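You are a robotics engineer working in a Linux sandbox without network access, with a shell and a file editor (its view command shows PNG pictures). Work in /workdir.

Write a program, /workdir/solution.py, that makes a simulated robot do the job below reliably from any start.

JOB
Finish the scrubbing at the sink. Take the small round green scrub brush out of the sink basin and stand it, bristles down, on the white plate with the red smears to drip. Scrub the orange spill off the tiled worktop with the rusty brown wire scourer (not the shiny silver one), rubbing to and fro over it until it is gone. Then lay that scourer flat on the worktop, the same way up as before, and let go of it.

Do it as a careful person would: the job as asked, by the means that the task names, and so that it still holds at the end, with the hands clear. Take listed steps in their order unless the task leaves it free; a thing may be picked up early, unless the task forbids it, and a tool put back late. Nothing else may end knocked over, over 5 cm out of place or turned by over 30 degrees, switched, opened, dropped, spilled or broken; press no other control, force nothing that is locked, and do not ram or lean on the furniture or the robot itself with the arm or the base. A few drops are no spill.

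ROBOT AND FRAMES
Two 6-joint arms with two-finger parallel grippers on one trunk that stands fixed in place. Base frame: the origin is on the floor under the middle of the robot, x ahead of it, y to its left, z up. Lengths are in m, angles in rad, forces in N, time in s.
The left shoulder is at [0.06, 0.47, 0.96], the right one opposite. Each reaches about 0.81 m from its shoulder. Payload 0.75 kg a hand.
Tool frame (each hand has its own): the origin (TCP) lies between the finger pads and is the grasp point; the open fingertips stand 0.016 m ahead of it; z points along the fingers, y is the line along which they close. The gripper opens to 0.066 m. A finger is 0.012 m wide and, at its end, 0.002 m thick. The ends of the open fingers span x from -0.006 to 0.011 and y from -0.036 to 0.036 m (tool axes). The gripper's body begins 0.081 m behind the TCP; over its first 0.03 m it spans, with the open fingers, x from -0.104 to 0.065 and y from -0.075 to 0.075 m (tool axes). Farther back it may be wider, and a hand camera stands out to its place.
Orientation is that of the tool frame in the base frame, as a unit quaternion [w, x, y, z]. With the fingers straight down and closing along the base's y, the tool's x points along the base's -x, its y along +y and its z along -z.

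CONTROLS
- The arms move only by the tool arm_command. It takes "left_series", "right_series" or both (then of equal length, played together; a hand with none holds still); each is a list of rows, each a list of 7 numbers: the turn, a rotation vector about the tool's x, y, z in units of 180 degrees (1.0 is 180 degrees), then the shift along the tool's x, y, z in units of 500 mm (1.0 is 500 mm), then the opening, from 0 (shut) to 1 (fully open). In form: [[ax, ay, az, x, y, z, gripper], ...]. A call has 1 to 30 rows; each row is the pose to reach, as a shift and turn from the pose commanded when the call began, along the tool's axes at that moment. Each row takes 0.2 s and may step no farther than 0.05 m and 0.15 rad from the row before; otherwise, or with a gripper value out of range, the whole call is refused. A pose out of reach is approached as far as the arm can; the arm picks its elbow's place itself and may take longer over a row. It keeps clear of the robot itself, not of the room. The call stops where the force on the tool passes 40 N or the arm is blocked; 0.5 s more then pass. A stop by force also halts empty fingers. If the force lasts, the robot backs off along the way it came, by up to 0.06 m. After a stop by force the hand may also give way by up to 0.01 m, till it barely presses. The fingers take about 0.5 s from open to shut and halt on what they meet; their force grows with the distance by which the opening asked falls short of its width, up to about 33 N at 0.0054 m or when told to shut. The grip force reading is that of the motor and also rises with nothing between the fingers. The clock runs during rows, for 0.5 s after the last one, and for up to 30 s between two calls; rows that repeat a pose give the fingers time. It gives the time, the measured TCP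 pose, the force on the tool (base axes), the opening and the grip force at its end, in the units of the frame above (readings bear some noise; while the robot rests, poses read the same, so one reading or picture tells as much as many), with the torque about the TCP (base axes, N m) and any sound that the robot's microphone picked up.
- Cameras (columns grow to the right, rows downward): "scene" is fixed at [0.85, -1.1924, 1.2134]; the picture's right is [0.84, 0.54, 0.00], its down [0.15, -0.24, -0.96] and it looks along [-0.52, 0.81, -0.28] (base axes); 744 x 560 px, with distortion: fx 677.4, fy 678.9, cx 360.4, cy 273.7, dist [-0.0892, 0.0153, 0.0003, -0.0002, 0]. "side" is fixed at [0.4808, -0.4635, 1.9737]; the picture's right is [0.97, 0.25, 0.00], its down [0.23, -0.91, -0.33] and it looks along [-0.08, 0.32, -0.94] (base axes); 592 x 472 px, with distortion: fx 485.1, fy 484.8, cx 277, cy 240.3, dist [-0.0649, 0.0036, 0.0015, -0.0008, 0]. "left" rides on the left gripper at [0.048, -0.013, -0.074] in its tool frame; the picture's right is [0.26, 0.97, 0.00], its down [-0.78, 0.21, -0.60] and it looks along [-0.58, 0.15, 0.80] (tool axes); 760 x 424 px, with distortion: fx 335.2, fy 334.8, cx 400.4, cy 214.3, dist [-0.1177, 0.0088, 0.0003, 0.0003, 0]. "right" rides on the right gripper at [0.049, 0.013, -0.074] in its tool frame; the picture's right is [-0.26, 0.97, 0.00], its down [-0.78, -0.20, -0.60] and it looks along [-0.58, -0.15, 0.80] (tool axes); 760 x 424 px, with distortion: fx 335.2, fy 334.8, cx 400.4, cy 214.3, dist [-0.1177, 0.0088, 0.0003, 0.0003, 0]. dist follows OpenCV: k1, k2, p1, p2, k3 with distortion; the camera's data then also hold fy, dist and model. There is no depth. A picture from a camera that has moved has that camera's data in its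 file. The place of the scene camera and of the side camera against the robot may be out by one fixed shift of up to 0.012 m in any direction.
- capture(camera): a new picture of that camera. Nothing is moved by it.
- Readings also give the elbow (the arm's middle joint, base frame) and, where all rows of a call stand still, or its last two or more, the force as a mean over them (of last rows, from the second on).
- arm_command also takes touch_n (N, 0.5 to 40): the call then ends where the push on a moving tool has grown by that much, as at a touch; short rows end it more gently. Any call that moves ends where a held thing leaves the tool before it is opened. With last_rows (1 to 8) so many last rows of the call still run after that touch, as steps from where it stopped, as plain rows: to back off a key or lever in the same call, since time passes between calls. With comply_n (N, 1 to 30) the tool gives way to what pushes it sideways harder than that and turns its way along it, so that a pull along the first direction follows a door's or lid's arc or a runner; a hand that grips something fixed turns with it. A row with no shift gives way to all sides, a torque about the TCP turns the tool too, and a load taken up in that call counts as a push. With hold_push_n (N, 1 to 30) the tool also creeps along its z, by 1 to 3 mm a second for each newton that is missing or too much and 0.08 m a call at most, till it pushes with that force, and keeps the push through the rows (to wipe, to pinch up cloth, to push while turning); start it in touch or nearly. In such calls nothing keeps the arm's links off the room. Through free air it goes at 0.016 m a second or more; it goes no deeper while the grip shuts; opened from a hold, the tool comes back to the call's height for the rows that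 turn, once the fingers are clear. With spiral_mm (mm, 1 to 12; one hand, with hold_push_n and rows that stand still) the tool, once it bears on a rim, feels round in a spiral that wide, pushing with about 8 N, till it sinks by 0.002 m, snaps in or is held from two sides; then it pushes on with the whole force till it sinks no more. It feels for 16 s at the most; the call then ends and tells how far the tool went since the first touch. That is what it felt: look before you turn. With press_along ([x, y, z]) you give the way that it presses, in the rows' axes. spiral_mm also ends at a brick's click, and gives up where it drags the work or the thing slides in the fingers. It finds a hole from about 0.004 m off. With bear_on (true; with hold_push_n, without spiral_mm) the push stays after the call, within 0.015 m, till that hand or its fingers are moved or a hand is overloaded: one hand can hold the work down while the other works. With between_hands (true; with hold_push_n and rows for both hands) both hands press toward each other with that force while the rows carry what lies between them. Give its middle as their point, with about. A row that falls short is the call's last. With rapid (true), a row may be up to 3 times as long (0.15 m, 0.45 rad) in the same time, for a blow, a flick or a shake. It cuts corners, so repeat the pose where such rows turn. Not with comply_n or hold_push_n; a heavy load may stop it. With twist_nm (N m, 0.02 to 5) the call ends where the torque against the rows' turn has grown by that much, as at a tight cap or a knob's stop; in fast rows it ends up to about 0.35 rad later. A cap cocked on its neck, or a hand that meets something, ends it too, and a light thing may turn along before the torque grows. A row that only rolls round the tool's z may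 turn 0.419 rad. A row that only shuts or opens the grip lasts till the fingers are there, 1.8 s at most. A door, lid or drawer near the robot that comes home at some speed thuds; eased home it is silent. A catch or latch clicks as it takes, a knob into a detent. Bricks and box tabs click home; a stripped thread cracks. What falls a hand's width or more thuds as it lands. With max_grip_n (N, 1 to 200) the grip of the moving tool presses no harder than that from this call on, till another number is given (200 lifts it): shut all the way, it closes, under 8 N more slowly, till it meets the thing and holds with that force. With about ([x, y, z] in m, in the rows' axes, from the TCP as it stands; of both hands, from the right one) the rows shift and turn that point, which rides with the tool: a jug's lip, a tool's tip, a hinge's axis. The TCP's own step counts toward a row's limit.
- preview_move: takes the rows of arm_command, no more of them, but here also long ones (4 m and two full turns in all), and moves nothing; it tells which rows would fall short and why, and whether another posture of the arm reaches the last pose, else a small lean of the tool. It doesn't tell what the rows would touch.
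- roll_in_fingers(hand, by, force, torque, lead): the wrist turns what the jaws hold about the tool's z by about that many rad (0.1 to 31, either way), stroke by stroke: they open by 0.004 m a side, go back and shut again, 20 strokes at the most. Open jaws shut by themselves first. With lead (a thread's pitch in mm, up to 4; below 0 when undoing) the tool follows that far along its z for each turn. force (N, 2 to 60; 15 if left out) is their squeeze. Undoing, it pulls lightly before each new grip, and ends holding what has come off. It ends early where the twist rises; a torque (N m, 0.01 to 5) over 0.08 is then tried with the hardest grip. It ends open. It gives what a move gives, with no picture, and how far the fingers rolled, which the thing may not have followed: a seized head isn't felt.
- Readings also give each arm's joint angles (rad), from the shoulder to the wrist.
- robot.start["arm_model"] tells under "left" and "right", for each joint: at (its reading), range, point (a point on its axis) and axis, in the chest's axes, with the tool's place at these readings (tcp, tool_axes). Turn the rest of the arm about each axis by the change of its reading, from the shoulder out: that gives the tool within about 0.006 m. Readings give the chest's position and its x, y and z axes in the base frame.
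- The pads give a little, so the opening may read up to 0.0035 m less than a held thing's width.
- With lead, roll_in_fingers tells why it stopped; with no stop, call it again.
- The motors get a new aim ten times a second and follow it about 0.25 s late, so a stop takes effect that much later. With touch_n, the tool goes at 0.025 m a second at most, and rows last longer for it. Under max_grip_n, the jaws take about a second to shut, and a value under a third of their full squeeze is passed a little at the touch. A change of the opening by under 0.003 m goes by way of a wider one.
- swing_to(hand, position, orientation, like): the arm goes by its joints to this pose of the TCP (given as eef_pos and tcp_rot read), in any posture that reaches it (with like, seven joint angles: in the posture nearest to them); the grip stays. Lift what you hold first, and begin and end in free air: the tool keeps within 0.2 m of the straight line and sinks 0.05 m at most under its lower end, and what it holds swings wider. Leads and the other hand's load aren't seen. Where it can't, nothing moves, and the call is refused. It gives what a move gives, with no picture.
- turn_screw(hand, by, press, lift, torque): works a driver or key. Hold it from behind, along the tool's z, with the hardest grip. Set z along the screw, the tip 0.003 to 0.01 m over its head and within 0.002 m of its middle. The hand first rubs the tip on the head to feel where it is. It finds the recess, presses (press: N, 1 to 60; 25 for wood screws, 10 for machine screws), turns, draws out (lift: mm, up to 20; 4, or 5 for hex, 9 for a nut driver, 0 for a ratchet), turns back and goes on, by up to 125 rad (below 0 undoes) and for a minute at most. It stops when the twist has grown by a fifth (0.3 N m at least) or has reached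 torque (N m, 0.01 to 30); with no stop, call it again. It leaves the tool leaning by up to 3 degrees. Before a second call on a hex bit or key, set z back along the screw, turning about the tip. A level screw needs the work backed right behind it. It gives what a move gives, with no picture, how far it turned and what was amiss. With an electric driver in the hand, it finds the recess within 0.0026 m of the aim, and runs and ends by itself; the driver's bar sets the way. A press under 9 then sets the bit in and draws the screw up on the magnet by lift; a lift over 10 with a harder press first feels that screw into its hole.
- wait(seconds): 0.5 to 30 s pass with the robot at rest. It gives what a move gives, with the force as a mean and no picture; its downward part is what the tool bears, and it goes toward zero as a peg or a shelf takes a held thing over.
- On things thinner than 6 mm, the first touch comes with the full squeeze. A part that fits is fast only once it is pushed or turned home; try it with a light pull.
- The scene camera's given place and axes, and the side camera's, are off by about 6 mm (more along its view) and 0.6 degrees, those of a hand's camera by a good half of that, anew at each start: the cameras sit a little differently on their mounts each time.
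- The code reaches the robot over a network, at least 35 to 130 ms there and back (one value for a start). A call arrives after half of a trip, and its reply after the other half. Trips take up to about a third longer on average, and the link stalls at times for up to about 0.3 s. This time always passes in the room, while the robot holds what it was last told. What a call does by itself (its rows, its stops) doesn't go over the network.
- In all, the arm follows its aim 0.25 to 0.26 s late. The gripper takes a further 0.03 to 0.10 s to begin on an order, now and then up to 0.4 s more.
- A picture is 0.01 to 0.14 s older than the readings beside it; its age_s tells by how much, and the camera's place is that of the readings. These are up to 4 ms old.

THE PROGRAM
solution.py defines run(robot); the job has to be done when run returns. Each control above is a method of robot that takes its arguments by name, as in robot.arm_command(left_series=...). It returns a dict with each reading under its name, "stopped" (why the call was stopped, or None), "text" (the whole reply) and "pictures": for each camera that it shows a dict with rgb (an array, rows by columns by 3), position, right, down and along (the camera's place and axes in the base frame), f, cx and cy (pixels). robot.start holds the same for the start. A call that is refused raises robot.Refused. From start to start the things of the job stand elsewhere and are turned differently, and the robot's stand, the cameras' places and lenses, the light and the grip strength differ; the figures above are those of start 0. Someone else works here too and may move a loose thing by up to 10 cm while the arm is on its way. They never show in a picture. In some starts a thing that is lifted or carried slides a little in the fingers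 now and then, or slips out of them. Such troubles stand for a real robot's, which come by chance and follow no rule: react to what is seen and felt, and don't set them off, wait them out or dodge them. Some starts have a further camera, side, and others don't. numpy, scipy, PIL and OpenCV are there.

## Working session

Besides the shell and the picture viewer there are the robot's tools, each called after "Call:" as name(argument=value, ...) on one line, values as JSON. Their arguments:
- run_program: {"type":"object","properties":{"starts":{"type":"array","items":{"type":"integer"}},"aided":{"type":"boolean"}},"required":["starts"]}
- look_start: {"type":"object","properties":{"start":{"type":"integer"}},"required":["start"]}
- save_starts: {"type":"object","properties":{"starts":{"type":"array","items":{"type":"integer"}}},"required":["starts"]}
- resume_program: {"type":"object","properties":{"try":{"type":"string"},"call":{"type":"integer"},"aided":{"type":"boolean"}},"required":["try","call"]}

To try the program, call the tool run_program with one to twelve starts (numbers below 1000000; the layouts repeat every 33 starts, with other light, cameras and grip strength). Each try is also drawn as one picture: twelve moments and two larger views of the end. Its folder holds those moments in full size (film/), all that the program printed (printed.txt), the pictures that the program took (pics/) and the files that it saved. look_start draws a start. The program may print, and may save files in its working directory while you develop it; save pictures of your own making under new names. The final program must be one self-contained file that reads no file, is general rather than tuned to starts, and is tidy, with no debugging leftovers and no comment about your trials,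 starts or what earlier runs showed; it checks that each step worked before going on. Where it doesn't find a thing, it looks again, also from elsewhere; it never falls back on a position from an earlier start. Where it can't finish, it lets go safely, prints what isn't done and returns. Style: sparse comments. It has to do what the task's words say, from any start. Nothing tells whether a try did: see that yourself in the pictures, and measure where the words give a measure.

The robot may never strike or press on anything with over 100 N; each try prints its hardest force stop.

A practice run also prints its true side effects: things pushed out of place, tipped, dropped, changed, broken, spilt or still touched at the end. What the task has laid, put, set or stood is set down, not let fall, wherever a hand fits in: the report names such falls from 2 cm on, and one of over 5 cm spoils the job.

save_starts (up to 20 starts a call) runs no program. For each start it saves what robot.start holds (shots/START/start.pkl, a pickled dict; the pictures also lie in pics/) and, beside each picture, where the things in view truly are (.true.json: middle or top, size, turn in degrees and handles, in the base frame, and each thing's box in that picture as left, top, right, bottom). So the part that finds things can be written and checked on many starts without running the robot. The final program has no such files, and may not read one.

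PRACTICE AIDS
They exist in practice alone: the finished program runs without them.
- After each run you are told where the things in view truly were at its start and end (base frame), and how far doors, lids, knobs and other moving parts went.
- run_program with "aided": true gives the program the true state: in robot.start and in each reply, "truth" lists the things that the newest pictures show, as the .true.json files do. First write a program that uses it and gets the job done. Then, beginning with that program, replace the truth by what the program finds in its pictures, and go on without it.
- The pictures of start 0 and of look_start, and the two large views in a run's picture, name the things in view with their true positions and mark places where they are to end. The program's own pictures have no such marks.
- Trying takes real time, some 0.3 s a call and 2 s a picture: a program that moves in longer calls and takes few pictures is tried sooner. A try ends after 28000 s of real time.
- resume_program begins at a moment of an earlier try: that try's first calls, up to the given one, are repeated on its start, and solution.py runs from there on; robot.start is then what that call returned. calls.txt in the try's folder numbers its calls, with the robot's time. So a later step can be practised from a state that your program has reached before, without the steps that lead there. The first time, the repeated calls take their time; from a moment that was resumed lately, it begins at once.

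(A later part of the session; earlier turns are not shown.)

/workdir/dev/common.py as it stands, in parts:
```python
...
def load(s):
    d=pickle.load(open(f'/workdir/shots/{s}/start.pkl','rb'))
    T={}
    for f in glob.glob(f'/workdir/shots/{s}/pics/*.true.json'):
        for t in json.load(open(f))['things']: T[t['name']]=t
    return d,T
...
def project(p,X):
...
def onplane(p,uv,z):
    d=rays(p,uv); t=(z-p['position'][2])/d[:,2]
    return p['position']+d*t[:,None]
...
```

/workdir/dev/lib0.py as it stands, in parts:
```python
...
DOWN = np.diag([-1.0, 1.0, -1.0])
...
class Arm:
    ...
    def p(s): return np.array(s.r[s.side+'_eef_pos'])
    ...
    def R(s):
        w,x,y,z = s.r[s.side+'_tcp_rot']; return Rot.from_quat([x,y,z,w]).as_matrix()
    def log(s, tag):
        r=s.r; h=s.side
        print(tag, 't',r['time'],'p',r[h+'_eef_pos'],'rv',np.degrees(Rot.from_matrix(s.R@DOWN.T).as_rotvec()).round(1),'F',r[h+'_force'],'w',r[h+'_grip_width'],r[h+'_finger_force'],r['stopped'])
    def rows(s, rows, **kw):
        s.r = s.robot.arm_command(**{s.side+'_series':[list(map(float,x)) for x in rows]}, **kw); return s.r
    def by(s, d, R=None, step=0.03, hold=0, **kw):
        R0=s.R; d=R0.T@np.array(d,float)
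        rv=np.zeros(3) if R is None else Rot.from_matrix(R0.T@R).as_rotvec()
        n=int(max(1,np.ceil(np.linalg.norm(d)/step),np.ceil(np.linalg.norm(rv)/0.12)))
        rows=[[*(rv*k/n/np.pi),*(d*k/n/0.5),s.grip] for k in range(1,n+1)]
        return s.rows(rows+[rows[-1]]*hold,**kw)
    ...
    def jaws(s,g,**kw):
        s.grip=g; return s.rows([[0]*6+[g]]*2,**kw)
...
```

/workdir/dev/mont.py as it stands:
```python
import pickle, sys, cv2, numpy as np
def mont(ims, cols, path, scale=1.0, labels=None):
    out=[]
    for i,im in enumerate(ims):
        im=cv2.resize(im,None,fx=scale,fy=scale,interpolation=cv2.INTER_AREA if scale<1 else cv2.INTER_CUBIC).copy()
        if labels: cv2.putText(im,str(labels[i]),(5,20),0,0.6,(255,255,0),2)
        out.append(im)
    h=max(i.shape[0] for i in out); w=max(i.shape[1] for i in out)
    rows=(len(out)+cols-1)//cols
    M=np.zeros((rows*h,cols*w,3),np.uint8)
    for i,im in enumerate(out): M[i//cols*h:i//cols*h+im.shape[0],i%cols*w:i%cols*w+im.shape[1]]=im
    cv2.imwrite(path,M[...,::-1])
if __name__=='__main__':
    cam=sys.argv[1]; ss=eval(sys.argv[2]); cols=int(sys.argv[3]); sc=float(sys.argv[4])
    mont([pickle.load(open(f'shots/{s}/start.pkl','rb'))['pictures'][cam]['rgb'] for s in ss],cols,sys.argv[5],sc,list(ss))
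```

View /workdir/dev/m1.jpg

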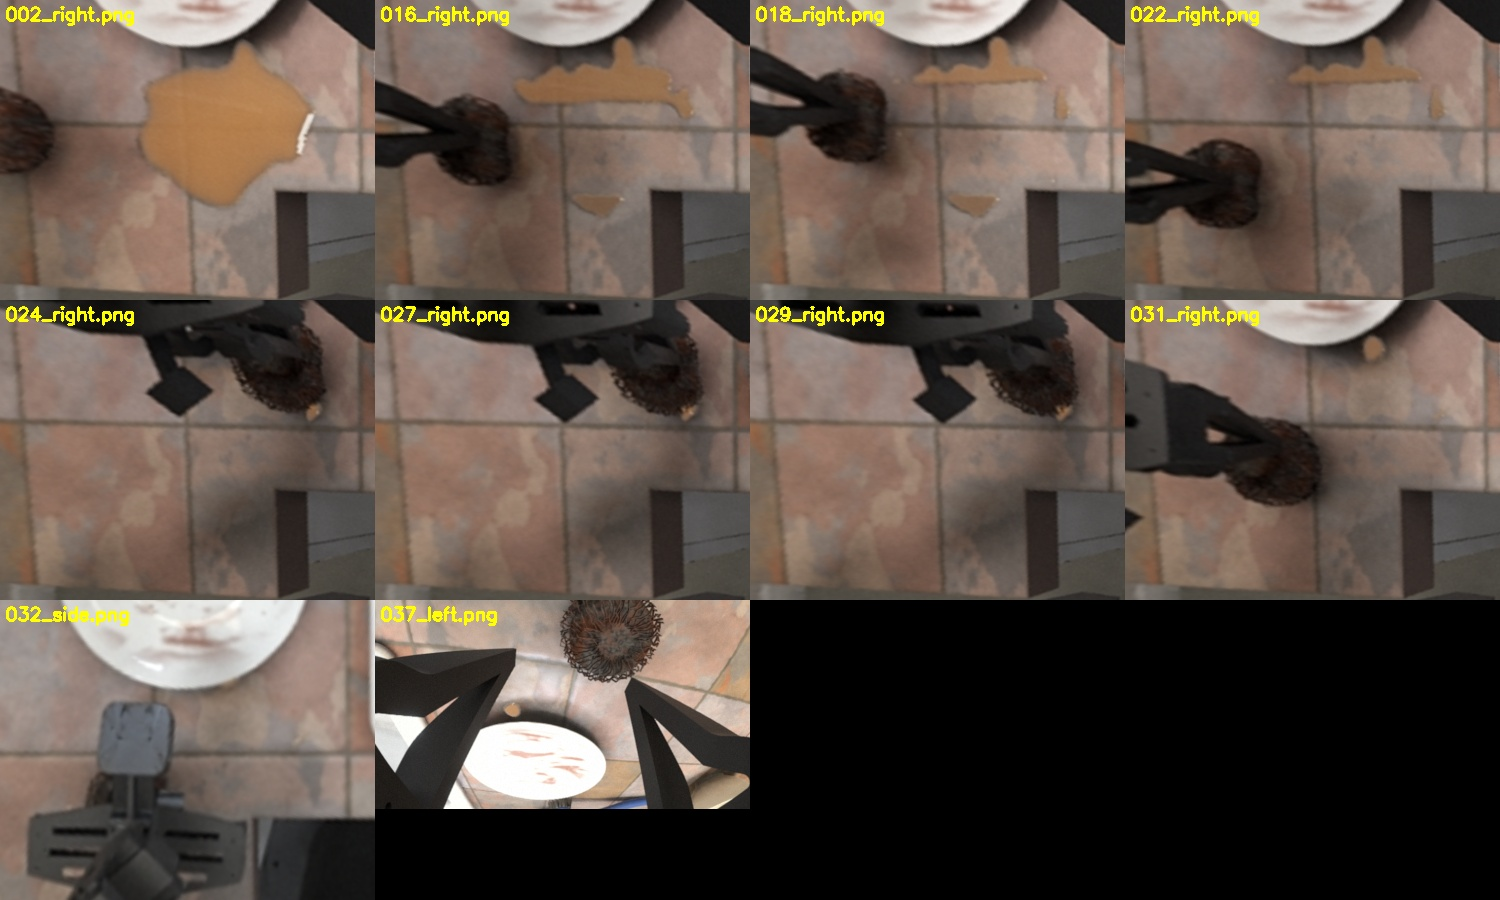

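```bash
cd /workdir; cat > dev/tips.py <<'E'
from common import *
from scipy.spatial.transform import Rotation as Rot
ims=[]
for side in ('left','right'):
    out=[];acc=[]
    for s in range(40):
        d,T=load(s); p=dict(d['pictures'][side])
        w,x,y,z=d[side+'_tcp_rot']; R=Rot.from_quat([x,y,z,w]).as_matrix()
        p['position']=R.T@(p['position']-d[side+'_eef_pos'])
        for k in('right','down','along'): p[k]=R.T@p[k]
        if s<3: print(side,p['position'].round(4),p['along'].round(3),p['cx'],p['cy'])
        g=cv2.GaussianBlur(p['rgb'].max(-1).astype(np.float32),(0,0),0.7)
        acc.append(g<75)
        row=[]
        for sg in(-1,1):
            u,v=project(p,[0.003,sg*0.035,0.016]).astype(int); h=32
            w=cv2.resize(g[v-h:v+h,u-h:u+h],None,fx=4,fy=4,interpolation=cv2.INTER_CUBIC)
            lo,hi=np.percentile(w,8),np.percentile(w,70)
            m=(w<lo+0.4*(hi-lo)).astype(np.uint8)
            n,lab,st,_=cv2.connectedComponentsWithStats(m); k=1+np.argmax(st[1:,4])
            vv,uu=np.nonzero(lab==k); uv=np.c_[(uu+.5)/4-.5+u-h,(vv+.5)/4-.5+v-h]
            uv=cv2.convexHull(uv.astype(np.float32))[:,0]
            X=onplane(p,uv,0.016)
            i=np.argmax(X[:,0]-sg*0.6*X[:,1]); row+=list(X[i,:2]*1000)+[np.min(sg*X[:,1])*1000]
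            if s<6:
                c=cv2.resize(p['rgb'][v-h:v+h,u-h:u+h],None,fx=4,fy=4,interpolation=cv2.INTER_CUBIC); cv2.circle(c,tuple(((uv[i]-[u-h,v-h]+.5)*4).astype(int).tolist()),3,(255,0,0),-1); ims.append(c)
        out.append(row)
    out=np.array(out); print(np.median(out,0).round(2),out.std(0).round(2)); print(out[:8].round(1))
    cv2.imwrite(f'dev/fm_{side}.png',(np.mean(acc,0)*255).astype(np.uint8))
mont(ims,8,'dev/m1.jpg',0.74)
a=cv2.imread('dev/m1.jpg'); b=np.hstack([cv2.imread(f'dev/fm_{s}.png') for s in('left','right')])
cv2.imwrite('dev/m1.jpg',np.vstack([cv2.resize(a,(1520,a.shape[0])),b]))
E
python3 dev/tips.py; sed -n 17,24p runs/005_start9/calls.txt
```

```text
left [ 0.0491 -0.0128 -0.0741] [-0.577  0.154  0.802] 400.4 214.3
left [ 0.0481 -0.0121 -0.0741] [-0.578  0.154  0.802] 400.4 214.3
left [ 0.0497 -0.0127 -0.0742] [-0.579  0.152  0.801] 400.4 214.3
[  9.41 -34.37  33.31   9.53  32.49  32.18] [2.51 3.09 3.11 2.72 3.3  3.41]
[[ 10.3 -36.6  36.2  10.5  31.   30.7]
 [  6.7 -34.1  33.7   6.3  34.4  34. ]
 [ 10.7 -36.8  36.4  10.1  34.3  34. ]
 [  6.9 -33.   32.8   6.7  33.   32.4]
 [ 11.2 -38.2  34.2  10.9  31.7  31.4]
 [ 11.6 -41.6  36.3   8.7  34.   33.7]
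 [ 12.6 -36.9  36.8  12.3  30.6  30.3]
 [ 10.3 -31.1  30.7  10.5  37.3  37.1]]
right [ 0.0476  0.0125 -0.0741] [-0.577 -0.153  0.802] 400.4 214.3
right [ 0.0491  0.0122 -0.0742] [-0.578 -0.153  0.802] 400.4 214.3
right [ 0.0486  0.0132 -0.0738] [-0.577 -0.155  0.802] 400.4 214.3
[  8.53 -32.48  29.51   8.65  33.45  32.93] [2.74 4.81 4.63 2.94 2.72 3.36]
[[  5.2 -34.3  33.7   5.2  33.9  33.4]
 [  5.4 -35.3  27.3   5.4  37.7  37.4]
 [ 11.3 -29.   28.9  11.5  33.3  33. ]
 [  8.8 -32.7  32.1   8.8  36.8  36.5]
 [  2.3 -32.1  31.7   2.6  36.   35.6]
 [  7.  -33.6  32.9   7.6  37.8  37.2]
 [  8.1 -23.2  23.2   9.8  31.9  31.5]
 [  6.  -22.9  22.9  10.   33.9  33.5]]
17 38.2 s capture
18 41.6 s arm_command
19 41.6 s capture
20 42.4 s arm_command
21 42.5 s capture
22 43.2 s arm_command
23 43.3 s capture
24 45.3 s arm_command
```

View /workdir/dev/m1.jpg

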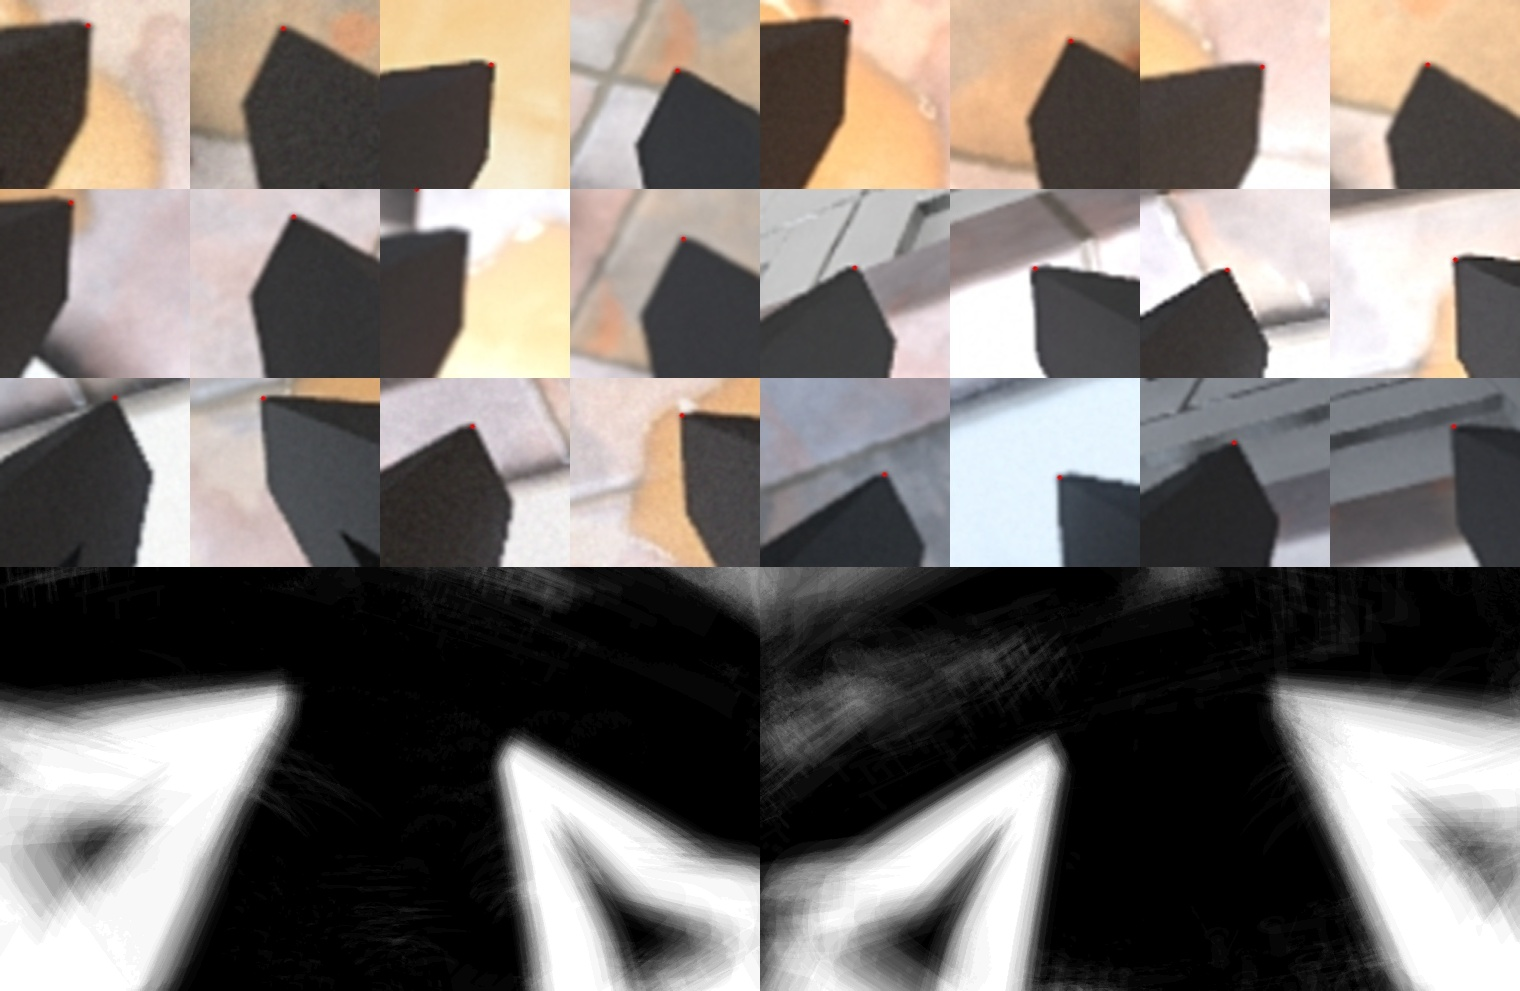

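```bash
cd /workdir; cat > dev/e1.py <<'E'
def extra(r): print('   >>',[l for l in r['text'].split('\n') if not l.startswith(('left_','right_','chest','time','left joints','right joints'))])
def run(robot):
    L=Arm(robot,'left'); Rr=Arm(robot,'right'); L.r=Rr.r=robot.wait(seconds=0.5); L.grip=0
    P=np.array([0.55,0.12,0]); cmd=np.array([0.345,0.215,0.937]); z=0.937
    def path(pts,step=0.02):
        nonlocal cmd
        way=[];a=cmd
        for b in pts:
            b=np.array(b); n=int(np.ceil(np.linalg.norm(b-a)/step)); way+=[a+(b-a)*k/n for k in range(1,n+1)]; a=b
        for i in range(0,len(way),30):
            w=way[i:i+30]; L.rows([[0,0,0,*(DOWN.T@(x-cmd)/0.5),0] for x in w]); cmd=w[-1]; L.log('rub'); extra(L.r)
    rad=0.135
    arc=[[P[0]-rad*np.cos(a),P[1]+rad*np.sin(a),z] for a in np.linspace(0.6,-0.7,10)]
    path(arc+arc[-2::-1])
    L.by([-0.05,0.08,0.04]); extra(L.r); L.by([0,0.17,0]); L.log('a')
    L.by([0,0,-0.06],step=0.004,touch_n=3); L.log('touch'); extra(L.r)
    L.jaws(1); extra(L.r); L.by([0,0,0.04]); L.by([0,0.1,0]);L.by([0,0,-0.04]); L.log('b')
    L.by([0,0,-0.04],step=0.002,touch_n=5); L.log('touch'); extra(L.r)
    L.by([0,0,0.04]); L.log('b')
    Rr.r=L.r; Rr.by([0.5,0,0]); Rr.log('far'); extra(Rr.r); Rr.by([-0.05,0,0]); Rr.log('back'); extra(Rr.r)
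E
cat dev/lib0.py dev/e1.py > solution.py
```

```text
(no output)
```

Call:
resume_program(try="005_start9", call=17)

```text
start 9: the program ran to its end; ended at 61 s after 13 calls; force stops 0; side effects: old scourer tipped; old scourer on the floor; picture: runs/006_start9/film.png
truly, at the start (base frame, m): palm scrub brush middle [0.501, -0.174, 0.723], turned 27.0 degrees; side plate middle [0.55, 0.12, 0.913], turned -90.0 degrees; worn rusty scourer middle [0.382, 0.295, 0.92], turned 27.0 degrees; cereal bowl middle [0.6, 0.5, 0.937], turned -90.0 degrees; dish brush middle [0.685, 0.275, 0.923], turned -86.0 degrees; top drawer middle [0.552, 0.32, 0.767], slid to 0.0 (shut 0.0, open 0.64); mug middle [0.785, 0.33, 0.95], turned -120.0 degrees; tumbler middle [0.76, 0.46, 0.949], turned -90.0 degrees; steel scourer middle [0.78, 0.17, 0.92], turned -90.0 degrees
truly, at the end (base frame, m): palm scrub brush middle [0.501, -0.174, 0.723], turned 27.0 degrees; side plate middle [0.55, 0.12, 0.913], turned -90.0 degrees; worn rusty scourer middle [0.379, -0.002, 0.018]; cereal bowl middle [0.6, 0.5, 0.937], turned -90.0 degrees; top drawer middle [0.552, 0.32, 0.767], slid to 0.0 (shut 0.0, open 0.64); dish brush middle [0.685, 0.275, 0.923], turned -86.0 degrees; rubber sink stopper middle [0.37, 0.75, 0.917], turned -90.0 degrees; tumbler middle [0.76, 0.46, 0.949], turned -90.0 degrees; second drawer middle [0.552, 0.32, 0.614], slid to 0.0 (shut 0.0, open 0.64); mug middle [0.785, 0.33, 0.95], turned -120.0 degrees; fork middle [0.745, 0.65, 0.914], turned -88.0 degrees; steel scourer middle [0.78, 0.17, 0.92], turned -90.0 degrees
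truly, parts that move: top drawer slides from 0 (shut) to 640 (open) mm: 0 at the start, 0 to 0 on the way, 0 at the end; second drawer slides from 0 (shut) to 640 (open) mm: 0 at the start, 0 to 0 on the way, 0 at the end
rub t 43.0 p [0.4458, 0.0399, 0.9303] rv [0.8 0.6 0. ] F [1.3, -3.6, -0.9] w 0.0 0.0 stopped in row 15 (left hand): the held thing left the tool; the commanded pose is now the measured one
   >> ['left hand out of reach, approached as far as the arm can: row 14 (row 14: the arm is stretched; short by 0.006 m and 0.0 rad)', 'stopped in row 15 (left hand): the held thing left the tool; the commanded pose is now the measured one']
   >> []
a t 46.2 p [0.3951, 0.2887, 0.9637] rv [0.9 1.9 0. ] F [13.6, -8.9, 0.9] w 0.0 0.0 None
touch t 48.0 p [0.3948, 0.2902, 0.9522] rv [0.3 1.  0.1] F [-0.1, 0.9, -2.2] w 0.0 0.1 stopped in row 6 (left hand): the force on the tool changed by as much as was asked; the commanded pose now lies on the row's line, as far along as the tool got
   >> ["stopped in row 6 (left hand): the force on the tool changed by as much as was asked; the commanded pose now lies on the row's line, as far along as the tool got"]
   >> []
b t 52.6 p [0.3986, 0.3912, 0.9588] rv [-0.3 -0.1  0.1] F [0.9, -1.1, 5.7] w 0.0656 0.1 None
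touch t 57.7 p [0.3953, 0.3917, 0.9208] rv [0.  0.2 0.2] F [-6.2, 1.9, -4.1] w 0.0656 0.0 stopped in row 21 (left hand): the force on the tool changed by as much as was asked; the commanded pose now lies on the row's line, as far along as the tool got
   >> ["stopped in row 21 (left hand): the force on the tool changed by as much as was asked; the commanded pose now lies on the row's line, as far along as the tool got"]
b t 58.6 p [0.3948, 0.3907, 0.9505] rv [0.5 1.9 0.1] F [1.9, -0.3, -8.3] w 0.0656 0.0 None
far t 59.6 p [0.3903, -0.1194, 1.1226] rv [-0.3  1.1 82.9] F [-6.2, -4.8, -2.3] w 0.0659 0.0 None
   >> ['right hand out of reach, approached as far as the arm can: row 2 (row 2: joint 5 at its end (1 is at the shoulder); short by 0.018 m and 0.0 rad)']
back t 60.7 p [0.3467, -0.1158, 1.1053] rv [-0.6  3.4 82.9] F [13.8, 14.5, 7.2] w 0.0659 0.1 None
   >> []
```

```bash
cd /workdir; mkdir -p src; cat > src/00_head.py <<'E'
"""Stand the scrub brush on the plate, scrub the spill away and lay the scourer down."""
import itertools

import cv2
import numpy as np
from scipy.optimize import least_squares
from scipy.spatial.transform import Rotation

UP = np.array([0.0, 0.0, 1.0])
FINGERS_DOWN = np.diag([-1.0, 1.0, -1.0])

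# The robot.
UPPER_ARM, FOREARM, HAND = 0.306, 0.3, 0.2
WRIST_REACH = 0.59
FULL_OPENING = 0.066
FINGERTIP = 0.016
PAD = np.array([0.003, 0.0, 0.0])
TIP_CORNERS = np.array([[0.009, -0.0338, FINGERTIP], [0.009, 0.0338, FINGERTIP]])
HAND_SPHERES = np.array(
    [[x, y, -0.096, 0.016] for x in (-0.02, 0.02) for y in (-0.06, 0.0, 0.06)]
    + [[0.0, -0.04, -0.06, 0.02], [0.0, 0.04, -0.06, 0.02], [0.05, 0.0, -0.08, 0.022],
       [-0.082, 0.0, -0.112, 0.03], [0.0, 0.0, -0.14, 0.035], [0.0, 0.0, -0.2, 0.035]])

# The furniture's sizes; those of the sink count from its near left corner.
WORKTOP_Z = 0.903
RIM_Z = 0.918
BASIN_Z = 0.696
SINK_SIZE = np.array([0.56, 0.65])
BASIN_MIDDLE = np.array([0.24, -0.325])
BASIN_HALF = np.array([0.19, 0.275])
SPOUT = np.array([0.268, -0.325, 1.155])

# The things' sizes; outlines are (height, radius).
BRUSH_HALF = np.array([0.0325, 0.029])
BRUSH_GRIP_HEIGHT = 0.028
PLATE_RADIUS = 0.1
PLATE_HEIGHT = 0.02
SCOURER_RADIUS = 0.037


class Failed(Exception):
    """A step could not be done."""


def turn(vector):
    return Rotation.from_rotvec(vector).as_matrix()


def turn_of(matrix):
    return Rotation.from_matrix(matrix).as_rotvec()


def attitude(yaw, tilt=0.0, lean=0.0):
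    """Tool axes: fingers down, tilted forward about the closing line, which itself slopes by lean."""
    angles = np.stack(np.broadcast_arrays(yaw, lean, np.negative(tilt)), -1)
    return Rotation.from_euler('ZXY', angles).as_matrix() @ FINGERS_DOWN


def at_height(point, z):
    return np.array([point[0], point[1], z])


def unit(vector):
    return vector / np.maximum(np.linalg.norm(vector, axis=-1, keepdims=True), 1e-9)


def heading(angle):
    return np.stack([np.cos(angle), np.sin(angle)], -1)


def apart(a, b):
    return np.linalg.norm(np.asarray(a)[..., :2] - np.asarray(b)[..., :2], axis=-1)


def box_distance(points, middle, half, radius):
    """Signed distance from a rounded rectangle, negative inside."""
    beyond = np.abs(points[..., :2] - middle) - half + radius
    return np.linalg.norm(np.maximum(beyond, 0), axis=-1) + np.minimum(beyond.max(-1), 0) - radius


def lathe(outline, count=48):
    ring = heading(np.linspace(0, 2 * np.pi, count, endpoint=False))
    return np.concatenate([np.c_[ring * radius, np.full(count, z)] for z, radius in outline])
E
cat > src/10_view.py <<'E'
class View:
    """A picture with its camera."""

    def __init__(self, picture):
        self.rgb = np.ascontiguousarray(picture['rgb'])
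        self.position = np.array(picture['position'], float)
        self.axes = np.array([picture['right'], picture['down'], picture['along']], float)
        self.focal = np.array([picture['f'], picture.get('fy', picture['f'])], float)
        self.centre = np.array([picture['cx'], picture['cy']], float)
        self.dist = np.array(picture.get('dist', np.zeros(5)), float)
        self.hidden = np.ones(self.rgb.shape[:2], bool)
        self.hidden[1:-1, 1:-1] = False

    def local(self, points):
        return (np.asarray(points, float) - self.position) @ self.axes.T

    def project(self, points):
        local = self.local(points)
        x, y = np.moveaxis(local[..., :2] / np.maximum(local[..., 2:], 1e-6), -1, 0)
        k1, k2, p1, p2, k3 = self.dist
        r2 = x * x + y * y
        gain = 1 + r2 * (k1 + r2 * (k2 + r2 * k3))
        bent = np.stack([x * gain + 2 * p1 * x * y + p2 * (r2 + 2 * x * x),
                         y * gain + 2 * p2 * x * y + p1 * (r2 + 2 * y * y)], -1)
        return np.where(r2[..., None] < 3.6, bent * self.focal + self.centre, -1e4)

    def straighten(self, pixels):
        matrix = np.array([[self.focal[0], 0, self.centre[0]], [0, self.focal[1], self.centre[1]], [0, 0, 1]])
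        pixels = np.asarray(pixels, float).reshape(-1, 1, 2)
        return cv2.undistortPointsIter(pixels, matrix, self.dist, None, None, (3, 30, 1e-6))[:, 0]

    def rays(self, pixels):
        flat = self.straighten(pixels)
        return unit(np.c_[flat, np.ones(len(flat))] @ self.axes)

    def on_plane(self, pixels, z):
        rays = self.rays(pixels)
        return self.position + rays * ((z - self.position[2]) / np.minimum(rays[:, 2:], -1e-3))

    def sample(self, image, points):
        """The image's values at a grid of points."""
        pixels = self.project(points).astype(np.float32)
        return cv2.remap(image.astype(np.float32), pixels[..., 0], pixels[..., 1], cv2.INTER_LINEAR)

    def sees(self, points):
        return self.sample(~self.hidden, np.reshape(points, (1, -1, 3)))[0] > 0.99
E
cat > src/20_arm.py <<'E'
def find_tip_corners(view, position, axes):
    """Pixels of the open fingertips' corners, or None where they don't stand out."""
    bright = cv2.GaussianBlur(view.rgb.max(-1).astype(np.float32), (0, 0), 0.7)
    corners, half, zoom = [], 36, 3
    for corner in TIP_CORNERS:
        u, v = view.project(position + axes @ (corner - [0.005, 0, 0])).astype(int) - half
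        patch = cv2.resize(bright[v:v + 2 * half, u:u + 2 * half], None, fx=zoom, fy=zoom,
                           interpolation=cv2.INTER_CUBIC)
        dark, light = np.percentile(patch, [3, 70])
        fingers = blobs(patch < dark + 0.4 * (light - dark), 100)
        if light < 1.6 * dark + 15 or not fingers:
            return None
        pixels = (cv2.convexHull(outline_of(fingers[0]))[:, 0] + 0.5) / zoom - 0.5 + [u, v]
        rays = view.rays(pixels) @ axes
        eye = (view.position - position) @ axes
        points = eye + rays * (FINGERTIP - eye[2]) / rays[:, 2:]
        pixel = pixels[np.argmax(points[:, 0] - 0.6 * np.sign(corner[1]) * points[:, 1])]
        if np.abs(pixel - [u + half, v + half]).max() > half - 2:
            return None
        corners.append(pixel)
    return np.array(corners)


def camera_shift(view, position, axes):
    """How far a hand's camera sits from its given place (tool axes), told by the fingertips."""
    corners = find_tip_corners(view, position, axes)
    if corners is None:
        return None
    fit = least_squares(lambda shift: np.r_[
        (view.project(position + (TIP_CORNERS - shift) @ axes.T) - corners).ravel(), shift / 0.004],
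        np.zeros(3), x_scale=0.001)
    return fit.x if fit.cost < 12 else None


def finger_mask(view, position, axes, width):
    """The part of a hand camera's picture that the fingers cover."""
    mask = np.zeros(view.hidden.shape, np.uint8)
    tip = np.array([[0.009, 0.0008, 0.016], [0.009, 0.003, 0.016], [-0.001, 0.003, 0.016], [-0.001, 0.0008, 0.016]])
    root = np.array([[0.016, -0.001, -0.05], [0.024, 0.036, -0.05], [-0.02, 0.036, -0.05], [-0.02, -0.001, -0.05]])
    finger = np.concatenate([tip + (root - tip) * along for along in np.linspace(0, 1.4, 29)])
    for sign in (-1, 1):
        points = (finger + [0, width / 2, 0]) * [1, sign, 1]
        pixels = view.project(position + points @ axes.T)
        cv2.fillConvexPoly(mask, cv2.convexHull(pixels[pixels[:, 0] > -1e3].astype(np.int32)), 1)
    return mask > 0


class Arm:
    """One arm, moved by poses in the base frame."""

    def __init__(self, robot, side):
        self.robot, self.side = robot, side
        self.reading = robot.start
        self.outward = 1 if side == 'left' else -1
        self.shoulder = np.array(robot.start['arm_model'][side]['point'][1]) + robot.start['chest position']
        self.aim, self.aim_axes = self.position, self.axes
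        self.opening = 1.0
        self.camera_shifts = []

    @property
    def position(self):
        return np.array(self.reading[self.side + '_eef_pos'])

    @property
    def axes(self):
        return Rotation.from_quat(np.roll(self.reading[self.side + '_tcp_rot'], -1)).as_matrix()

    @property
    def width(self):
        return self.reading[self.side + '_grip_width']

    def bearing(self, point):
        return np.arctan2(point[1] - self.shoulder[1], point[0] - self.shoulder[0])

    def posture(self, position, axes):
        """Elbow, wrist and whether the pose is well within reach; also for arrays of poses."""
        fingers = axes[..., 2]
        wrist = position - HAND * fingers
        span = wrist - self.shoulder
        length = np.linalg.norm(span, axis=-1, keepdims=True)
        across = unit(np.cross(UP, span))
        along = (length ** 2 + UPPER_ARM ** 2 - FOREARM ** 2) / (2 * length)
        rise = np.sqrt(np.maximum(UPPER_ARM ** 2 - along ** 2, 0))
        elbow = self.shoulder + (along * span + rise * np.cross(span, across)) / length
        forearm = unit(wrist - elbow)
        bend = np.arccos(np.clip((forearm * fingers).sum(-1), -1, 1))
        hinge = unit(np.cross(forearm, fingers))
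        reached = ((length[..., 0] < WRIST_REACH) & (apart(wrist, self.shoulder) > 0.14)
                   & (bend > 0.2) & (bend < 2.1)
                   & ((hinge * across).sum(-1) > -0.1) & ((hinge * axes[..., 1]).sum(-1) > -0.8))
        return elbow, wrist, reached

    def reaches(self, position, axes):
        return self.posture(position, axes)[2]

    def clearance(self, position, axes, distance):
        """Least gap between the hand or forearm and the room, whose distance function is given."""
        elbow, wrist, _ = self.posture(position, axes)
        hand = position[..., None, :] + np.einsum('...ij,kj->...ki', axes, HAND_SPHERES[:, :3])
        along = np.linspace(0.05, 1, 14)
        forearm = wrist[..., None, :] + (elbow - wrist)[..., None, :] * along[:, None]
        return np.minimum((distance(hand) - HAND_SPHERES[:, 3]).min(-1),
                          (distance(forearm) - np.where(along < 0.4, 0.033, 0.022)).min(-1))

    def look(self):
        view = View(self.robot.capture(camera=self.side)['pictures'][self.side])
        position, axes = self.position, self.axes
        if self.width > FULL_OPENING - 0.0008 and len(self.camera_shifts) < 7:
            shift = camera_shift(view, position, axes)
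            if shift is not None:
                self.camera_shifts.append(shift)
        if self.camera_shifts:
            view.position += axes @ np.median(self.camera_shifts, axis=0)
        view.hidden |= finger_mask(view, position, axes, self.width)
        return view

    def play(self, poses, **options):
        """One row for each pose. Returns why it ended early, or None."""
        for first in range(0, len(poses), 30):
            part = poses[first:first + 30]
            rows = [np.r_[turn_of(self.aim_axes.T @ axes) / np.pi, (position - self.aim) @ self.aim_axes / 0.5,
                          self.opening].tolist() for position, axes in part]
            self.reading = self.robot.arm_command(**{self.side + '_series': rows}, **options)
            why = self.reading['stopped'] or ('out of reach' if 'out of reach' in self.reading['text'] else None)
            if why is None:
                self.aim, self.aim_axes = part[-1]
                continue
            if "row's line" in why:
                way = unit(part[-1][0] - self.aim)
                self.aim = self.aim + way * (way @ (self.position - self.aim))
            else:
                self.aim, self.aim_axes = self.position, self.axes
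            return why
        return None

    def through(self, waypoints, step=0.035, rest=0, **options):
        """Straight lines through (position, axes) waypoints."""
        poses, start, start_axes = [], self.aim, self.aim_axes
        for position, axes in waypoints:
            rotation = turn_of(axes @ start_axes.T)
            count = int(max(np.linalg.norm(position - start) / step, np.linalg.norm(rotation) / 0.11)) + 1
            for share in np.arange(1, count + 1) / count:
                between, between_axes = start + (position - start) * share, turn(rotation * share) @ start_axes
                span = between - HAND * between_axes[:, 2] - self.shoulder
                poses.append((between - unit(span) * max(np.linalg.norm(span) - 0.602, 0), between_axes))
            start, start_axes = position, axes
        return self.play(poses + poses[-1:] * rest, **options)

    def move(self, position, axes=None, **options):
        return self.through([(position, self.aim_axes if axes is None else axes)], **options)

    def shift(self, offset, **options):
        return self.move(self.aim + offset, **options)

    def jaws(self, width, **options):
        self.opening = float(np.clip(width / FULL_OPENING, 0, 1))
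        return self.play([(self.aim, self.aim_axes)], **options)
E
cat > src/15_blobs.py <<'E'
def disc(radius):
    size = 2 * max(int(round(radius)), 1) + 1
    return cv2.getStructuringElement(cv2.MORPH_ELLIPSE, (size, size))


def morph(mask, operation, radius):
    return cv2.morphologyEx(mask.astype(np.uint8), operation, disc(radius)) > 0


def blur(image, sigma):
    return cv2.GaussianBlur(image.astype(np.float32), (0, 0), sigma)


def blobs(mask, least_area, most=12):
    """The mask's connected parts, largest first."""
    _, labels, stats, _ = cv2.connectedComponentsWithStats(mask.astype(np.uint8))
    order = 1 + np.argsort(-stats[1:, cv2.CC_STAT_AREA])[:most]
    return [labels == label for label in order if stats[label, cv2.CC_STAT_AREA] >= least_area]


def outline_of(blob):
    return max(cv2.findContours(blob.astype(np.uint8), cv2.RETR_EXTERNAL, cv2.CHAIN_APPROX_NONE)[0], key=len)[:, 0]
E
cat > src/40_plan.py <<'E'
class Sink:
    """The sink with its tap and the worktop round it."""

    def __init__(self, corner):
        self.corner = np.array(corner[:2])
        self.spout = SPOUT + at_height(corner, 0)
        self.ledge = at_height(self.corner + [0.036, -0.036], RIM_Z)

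    def inside(self, points):
        """How far inside the basin's walls."""
        taper = 0.015 * np.clip((RIM_Z - points[..., 2]) / (RIM_Z - BASIN_Z), 0, 1)
        return -box_distance(points, self.corner + BASIN_MIDDLE, BASIN_HALF, 0.06) - taper

    def distance(self, points):
        inside, above = self.inside(points), points[..., 2] - RIM_Z
        walls = np.hypot(np.maximum(inside, 0), np.maximum(above, 0)) + np.minimum(np.maximum(inside, above), 0)
        arch = np.clip(points, self.spout, self.spout + [0.22, 0, 0.2])
        stem = np.clip(points, self.spout + [0.21, -0.12, -0.25], self.spout + [0.22, 0, 0])
        tap = np.minimum(np.linalg.norm(points - arch, axis=-1), np.linalg.norm(points - stem, axis=-1)) - 0.03
        return np.minimum(np.minimum(walls, tap), points[..., 2] - BASIN_Z)


def brush_width(angle):
    """Across a line turned by angle from the brush's short axis."""
    return 2 * np.hypot(BRUSH_HALF[0] * np.sin(angle), BRUSH_HALF[1] * np.cos(angle))


def plan_brush_grip(arm, sink, foot, brush_yaw, goal):
    """The best (cost, tool axes, turn about the vertical) to take a standing brush to the goal."""
    grip, goal_grip = foot + UP * BRUSH_GRIP_HEIGHT, goal + UP * BRUSH_GRIP_HEIGHT
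    swivels = np.radians(np.arange(-120, 121, 5))
    yaws, goal_yaws = arm.bearing(foot) + swivels, arm.bearing(goal) + swivels
    best = (np.inf, None, None)
    for tilt, lean in itertools.product(np.radians(np.arange(-30, 51, 5)), np.radians(np.arange(-15, 16, 5))):
        axes = attitude(goal_yaws, tilt, lean)
        usable = arm.reaches(goal_grip, axes) & arm.reaches(goal_grip + 0.03 * UP, axes)
        if not usable.any():
            continue
        goal_yaw = goal_yaws[usable][np.argmin(np.abs(swivels[usable]))]
        axes = attitude(yaws, tilt, lean)
        stations = [grip - back * axes[..., 2] for back in (0.0, 0.06)]
        gap = np.min([arm.clearance(station, axes, sink.distance) for station in stations], axis=0)
        reached = np.all([arm.reaches(station, axes) for station in stations], axis=0)
        cost = ((brush_width(yaws - brush_yaw) - 2 * BRUSH_HALF[1]) / 0.001 + (lean / 0.13) ** 2
                + (np.maximum(0.035 - gap, 0) / 0.011) ** 2 + ((tilt - 0.3) / 0.55) ** 2 + (swivels / 1.6) ** 2)
        cost[~reached | (gap < 0.002)] = np.inf
        pick = np.argmin(cost)
        if cost[pick] < best[0]:
            best = (cost[pick], axes[pick], goal_yaw - yaws[pick])
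    return best
E
cat > dev/build.sh <<'E'
#!/bin/bash
# usage: build.sh [extra files appended]
cd /workdir
python3 - "$@" <<'P'
import glob,sys
core='\n\n\n'.join(open(f).read().strip('\n') for f in sorted(glob.glob('src/*.py')))+'\n'
open('dev/core.py','w').write(core)
open('solution.py','w').write(core+''.join('\n\n'+open(f).read() for f in sys.argv[1:]))
P
python3 -m py_compile solution.py
E
chmod +x dev/build.sh; dev/build.sh
cat > dev/tplan.py <<'E'
from common import *
from core import *
import time
class Rb: pass
for s in range(33):
    d,T=load(s); rb=Rb(); rb.start=d; A=Arm(rb,'right')
    P=np.array(T['side plate']['centre']); B=T['palm scrub brush']; foot=at_height(B['centre'],BASIN_Z); by=np.radians(B['yaw'])
    sink=Sink(P[:2]+[-0.16,-0.15]); t=time.time()
    print(s,(foot-P)[:2].round(2),P[:2],end=' ')
    for nm,goal in (('plate',at_height(P,0.908)),('ledge',sink.ledge)):
        c,ax,tu=plan_brush_grip(A,sink,foot,by,goal)
        if ax is None: continue
        y,l,ti=Rotation.from_matrix(ax@FINGERS_DOWN).as_euler('ZXY')
        print(f'| {nm} c{c:.1f} swivel{np.degrees(y-A.bearing(foot)):.0f} tilt{-np.degrees(ti):.0f} lean{np.degrees(l):.0f} w{brush_width(y-by)*1000:.1f} gap{A.clearance(foot+UP*.028,ax,sink.distance)*1000:.0f}',end=' ')
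    print(round(time.time()-t,1))
E
python3 dev/tplan.py
```

```text
0 [ 0.13 -0.34] [ 0.55 -0.08] | plate c0.1 swivel5 tilt25 lean0 w58.0 gap50 | ledge c0.0 swivel5 tilt15 lean0 w58.0 gap54 0.3
1 [ 0.11 -0.36] [0.55 0.12] | ledge c0.3 swivel40 tilt25 lean0 w58.1 gap35 0.2
2 [ 0.15 -0.35] [ 0.55 -0.08] | plate c0.2 swivel-30 tilt25 lean0 w58.0 gap45 | ledge c0.1 swivel-30 tilt20 lean0 w58.0 gap41 0.3
3 [ 0.01 -0.31] [ 0.55 -0.08] | plate c1.9 swivel60 tilt20 lean5 w58.6 gap27 | ledge c0.8 swivel40 tilt10 lean5 w58.0 gap32 0.3
4 [-0.02 -0.42] [0.55 0.22] | ledge c1.5 swivel105 tilt25 lean0 w58.1 gap33 0.1
5 [-0.03 -0.46] [0.6  0.17] | ledge c6.3 swivel75 tilt20 lean10 w58.5 gap15 0.1
6 [ 0.14 -0.36] [ 0.55 -0.08] | plate c0.7 swivel50 tilt25 lean0 w58.4 gap38 | ledge c0.7 swivel50 tilt25 lean0 w58.4 gap38 0.3
7 [ 0.05 -0.29] [ 0.55 -0.08] | plate c0.9 swivel75 tilt30 lean0 w58.1 gap43 | ledge c0.9 swivel75 tilt30 lean0 w58.1 gap43 0.3
8 [ 0.08 -0.38] [0.55 0.12] | ledge c0.5 swivel-55 tilt15 lean0 w58.1 gap35 0.2
9 [-0.05 -0.29] [0.55 0.12] | ledge c7.5 swivel-0 tilt-10 lean10 w58.1 gap11 0.2
10 [-0.01 -0.35] [0.55 0.17] | ledge c2.8 swivel-20 tilt-10 lean10 w58.0 gap31 0.2
11 [ 0.09 -0.33] [ 0.55 -0.08] | plate c1.1 swivel-40 tilt20 lean5 w58.2 gap33 | ledge c0.4 swivel-50 tilt10 lean0 w58.0 gap38 0.3
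12 [ 0.01 -0.35] [0.55 0.12] | ledge c0.5 swivel-40 tilt-0 lean0 w58.0 gap33 0.2
13 [-0.04 -0.32] [ 0.55 -0.08] | plate c5.3 swivel110 tilt45 lean5 w59.7 gap25 | ledge c5.3 swivel110 tilt45 lean5 w59.7 gap25 0.3
14 [ 0.14 -0.3 ] [0.55 0.12] | ledge c5.9 swivel20 tilt40 lean-5 w59.1 gap14 0.2
15 [-0.   -0.31] [0.6  0.17] 0.1
16 [ 0.   -0.33] [0.55 0.17] | ledge c2.1 swivel10 tilt10 lean5 w58.2 gap22 0.2
17 [-0.01 -0.3 ] [0.55 0.12] | ledge c1.5 swivel-60 tilt-10 lean0 w58.0 gap28 0.2
18 [ 0.04 -0.37] [ 0.55 -0.08] | plate c0.7 swivel75 tilt25 lean0 w58.0 gap39 | ledge c0.7 swivel75 tilt15 lean0 w58.0 gap49 0.3
19 [-0.01 -0.38] [ 0.55 -0.08] | plate c2.2 swivel120 tilt25 lean0 w58.5 gap36 | ledge c0.9 swivel-35 tilt-5 lean0 w58.3 gap33 0.3
20 [ 0.08 -0.34] [0.55 0.12] | ledge c1.7 swivel-60 tilt15 lean5 w58.5 gap29 0.2
21 [ 0.07 -0.34] [ 0.55 -0.08] | plate c0.4 swivel50 tilt25 lean-0 w58.0 gap39 | ledge c0.3 swivel50 tilt15 lean0 w58.0 gap53 0.3
22 [-0.02 -0.3 ] [0.55 0.12] | ledge c1.9 swivel-30 tilt-10 lean5 w58.0 gap27 0.2
23 [ 0.02 -0.4 ] [0.6  0.17] | ledge c9.3 swivel25 tilt20 lean5 w61.1 gap9 0.1
24 [ 0.17 -0.33] [0.55 0.12] | ledge c6.4 swivel-5 tilt40 lean5 w58.5 gap11 0.2
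25 [ 0.12 -0.38] [0.55 0.17] | ledge c6.3 swivel40 tilt30 lean-5 w62.4 gap24 0.2
26 [ 0.  -0.4] [0.55 0.22] | ledge c6.6 swivel105 tilt20 lean-5 w62.7 gap31 0.2
27 [-0.04 -0.35] [0.55 0.22] | ledge c5.0 swivel80 tilt30 lean5 w59.1 gap18 0.1
28 [-0.03 -0.33] [ 0.55 -0.08] | plate c3.7 swivel-30 tilt-25 lean-10 w58.0 gap46 | ledge c1.5 swivel-30 tilt-20 lean0 w58.0 gap33 0.3
29 [-0.   -0.34] [ 0.55 -0.08] | plate c1.3 swivel95 tilt25 lean0 w58.0 gap31 | ledge c1.3 swivel95 tilt25 lean0 w58.0 gap31 0.3
30 [ 0.03 -0.3 ] [ 0.55 -0.08] | plate c3.2 swivel120 tilt25 lean0 w59.5 gap46 | ledge c1.2 swivel-35 tilt-5 lean5 w58.0 gap32 0.3
31 [ 0.12 -0.31] [ 0.55 -0.08] | plate c3.8 swivel-40 tilt20 lean10 w58.7 gap24 | ledge c1.4 swivel-60 tilt10 lean5 w58.0 gap29 0.3
32 [ 0.1  -0.34] [ 0.55 -0.08] | plate c0.1 swivel25 tilt25 lean0 w58.0 gap41 | ledge c0.1 swivel25 tilt15 lean0 w58.0 gap58 0.3
```

```bash
cd /workdir; cat > dev/tarm.py <<'E'
from common import *
from core import *
class Rb: pass
ims=[]
for s,side in [(2,'right'),(7,'right'),(18,'right'),(21,'right')]:
    d,T=load(s); rb=Rb(); rb.start=d; A=Arm(rb,side); v=View(d['pictures']['scene'])
    Z=3
    im=cv2.resize((255*(v.rgb/255.)**0.55).astype(np.uint8),None,fx=Z,fy=Z,interpolation=cv2.INTER_CUBIC)
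    e,w,_=A.posture(A.position,A.axes)
    sp=[(A.position+A.axes@h[:3],h[3]) for h in HAND_SPHERES]+[(w+(e-w)*a,0.033 if a<0.4 else 0.022) for a in (0.17,0.33,0.5,0.75,1)]
    for c,r in sp:
        u=v.project(c)*Z; cv2.circle(im,(int(u[0]),int(u[1])),int(r*v.focal[0]/v.local(c)[2]*Z),(255,0,0),1)
    u=(v.project(w)*Z).astype(int); x0=max(u[0]-520,0); y0=max(u[1]-100,0)
    ims.append(im[y0:y0+560,x0:x0+800])
mont(ims,2,'dev/m1.jpg',0.9)
E
python3 dev/tarm.py
```

```text
(no output)
```

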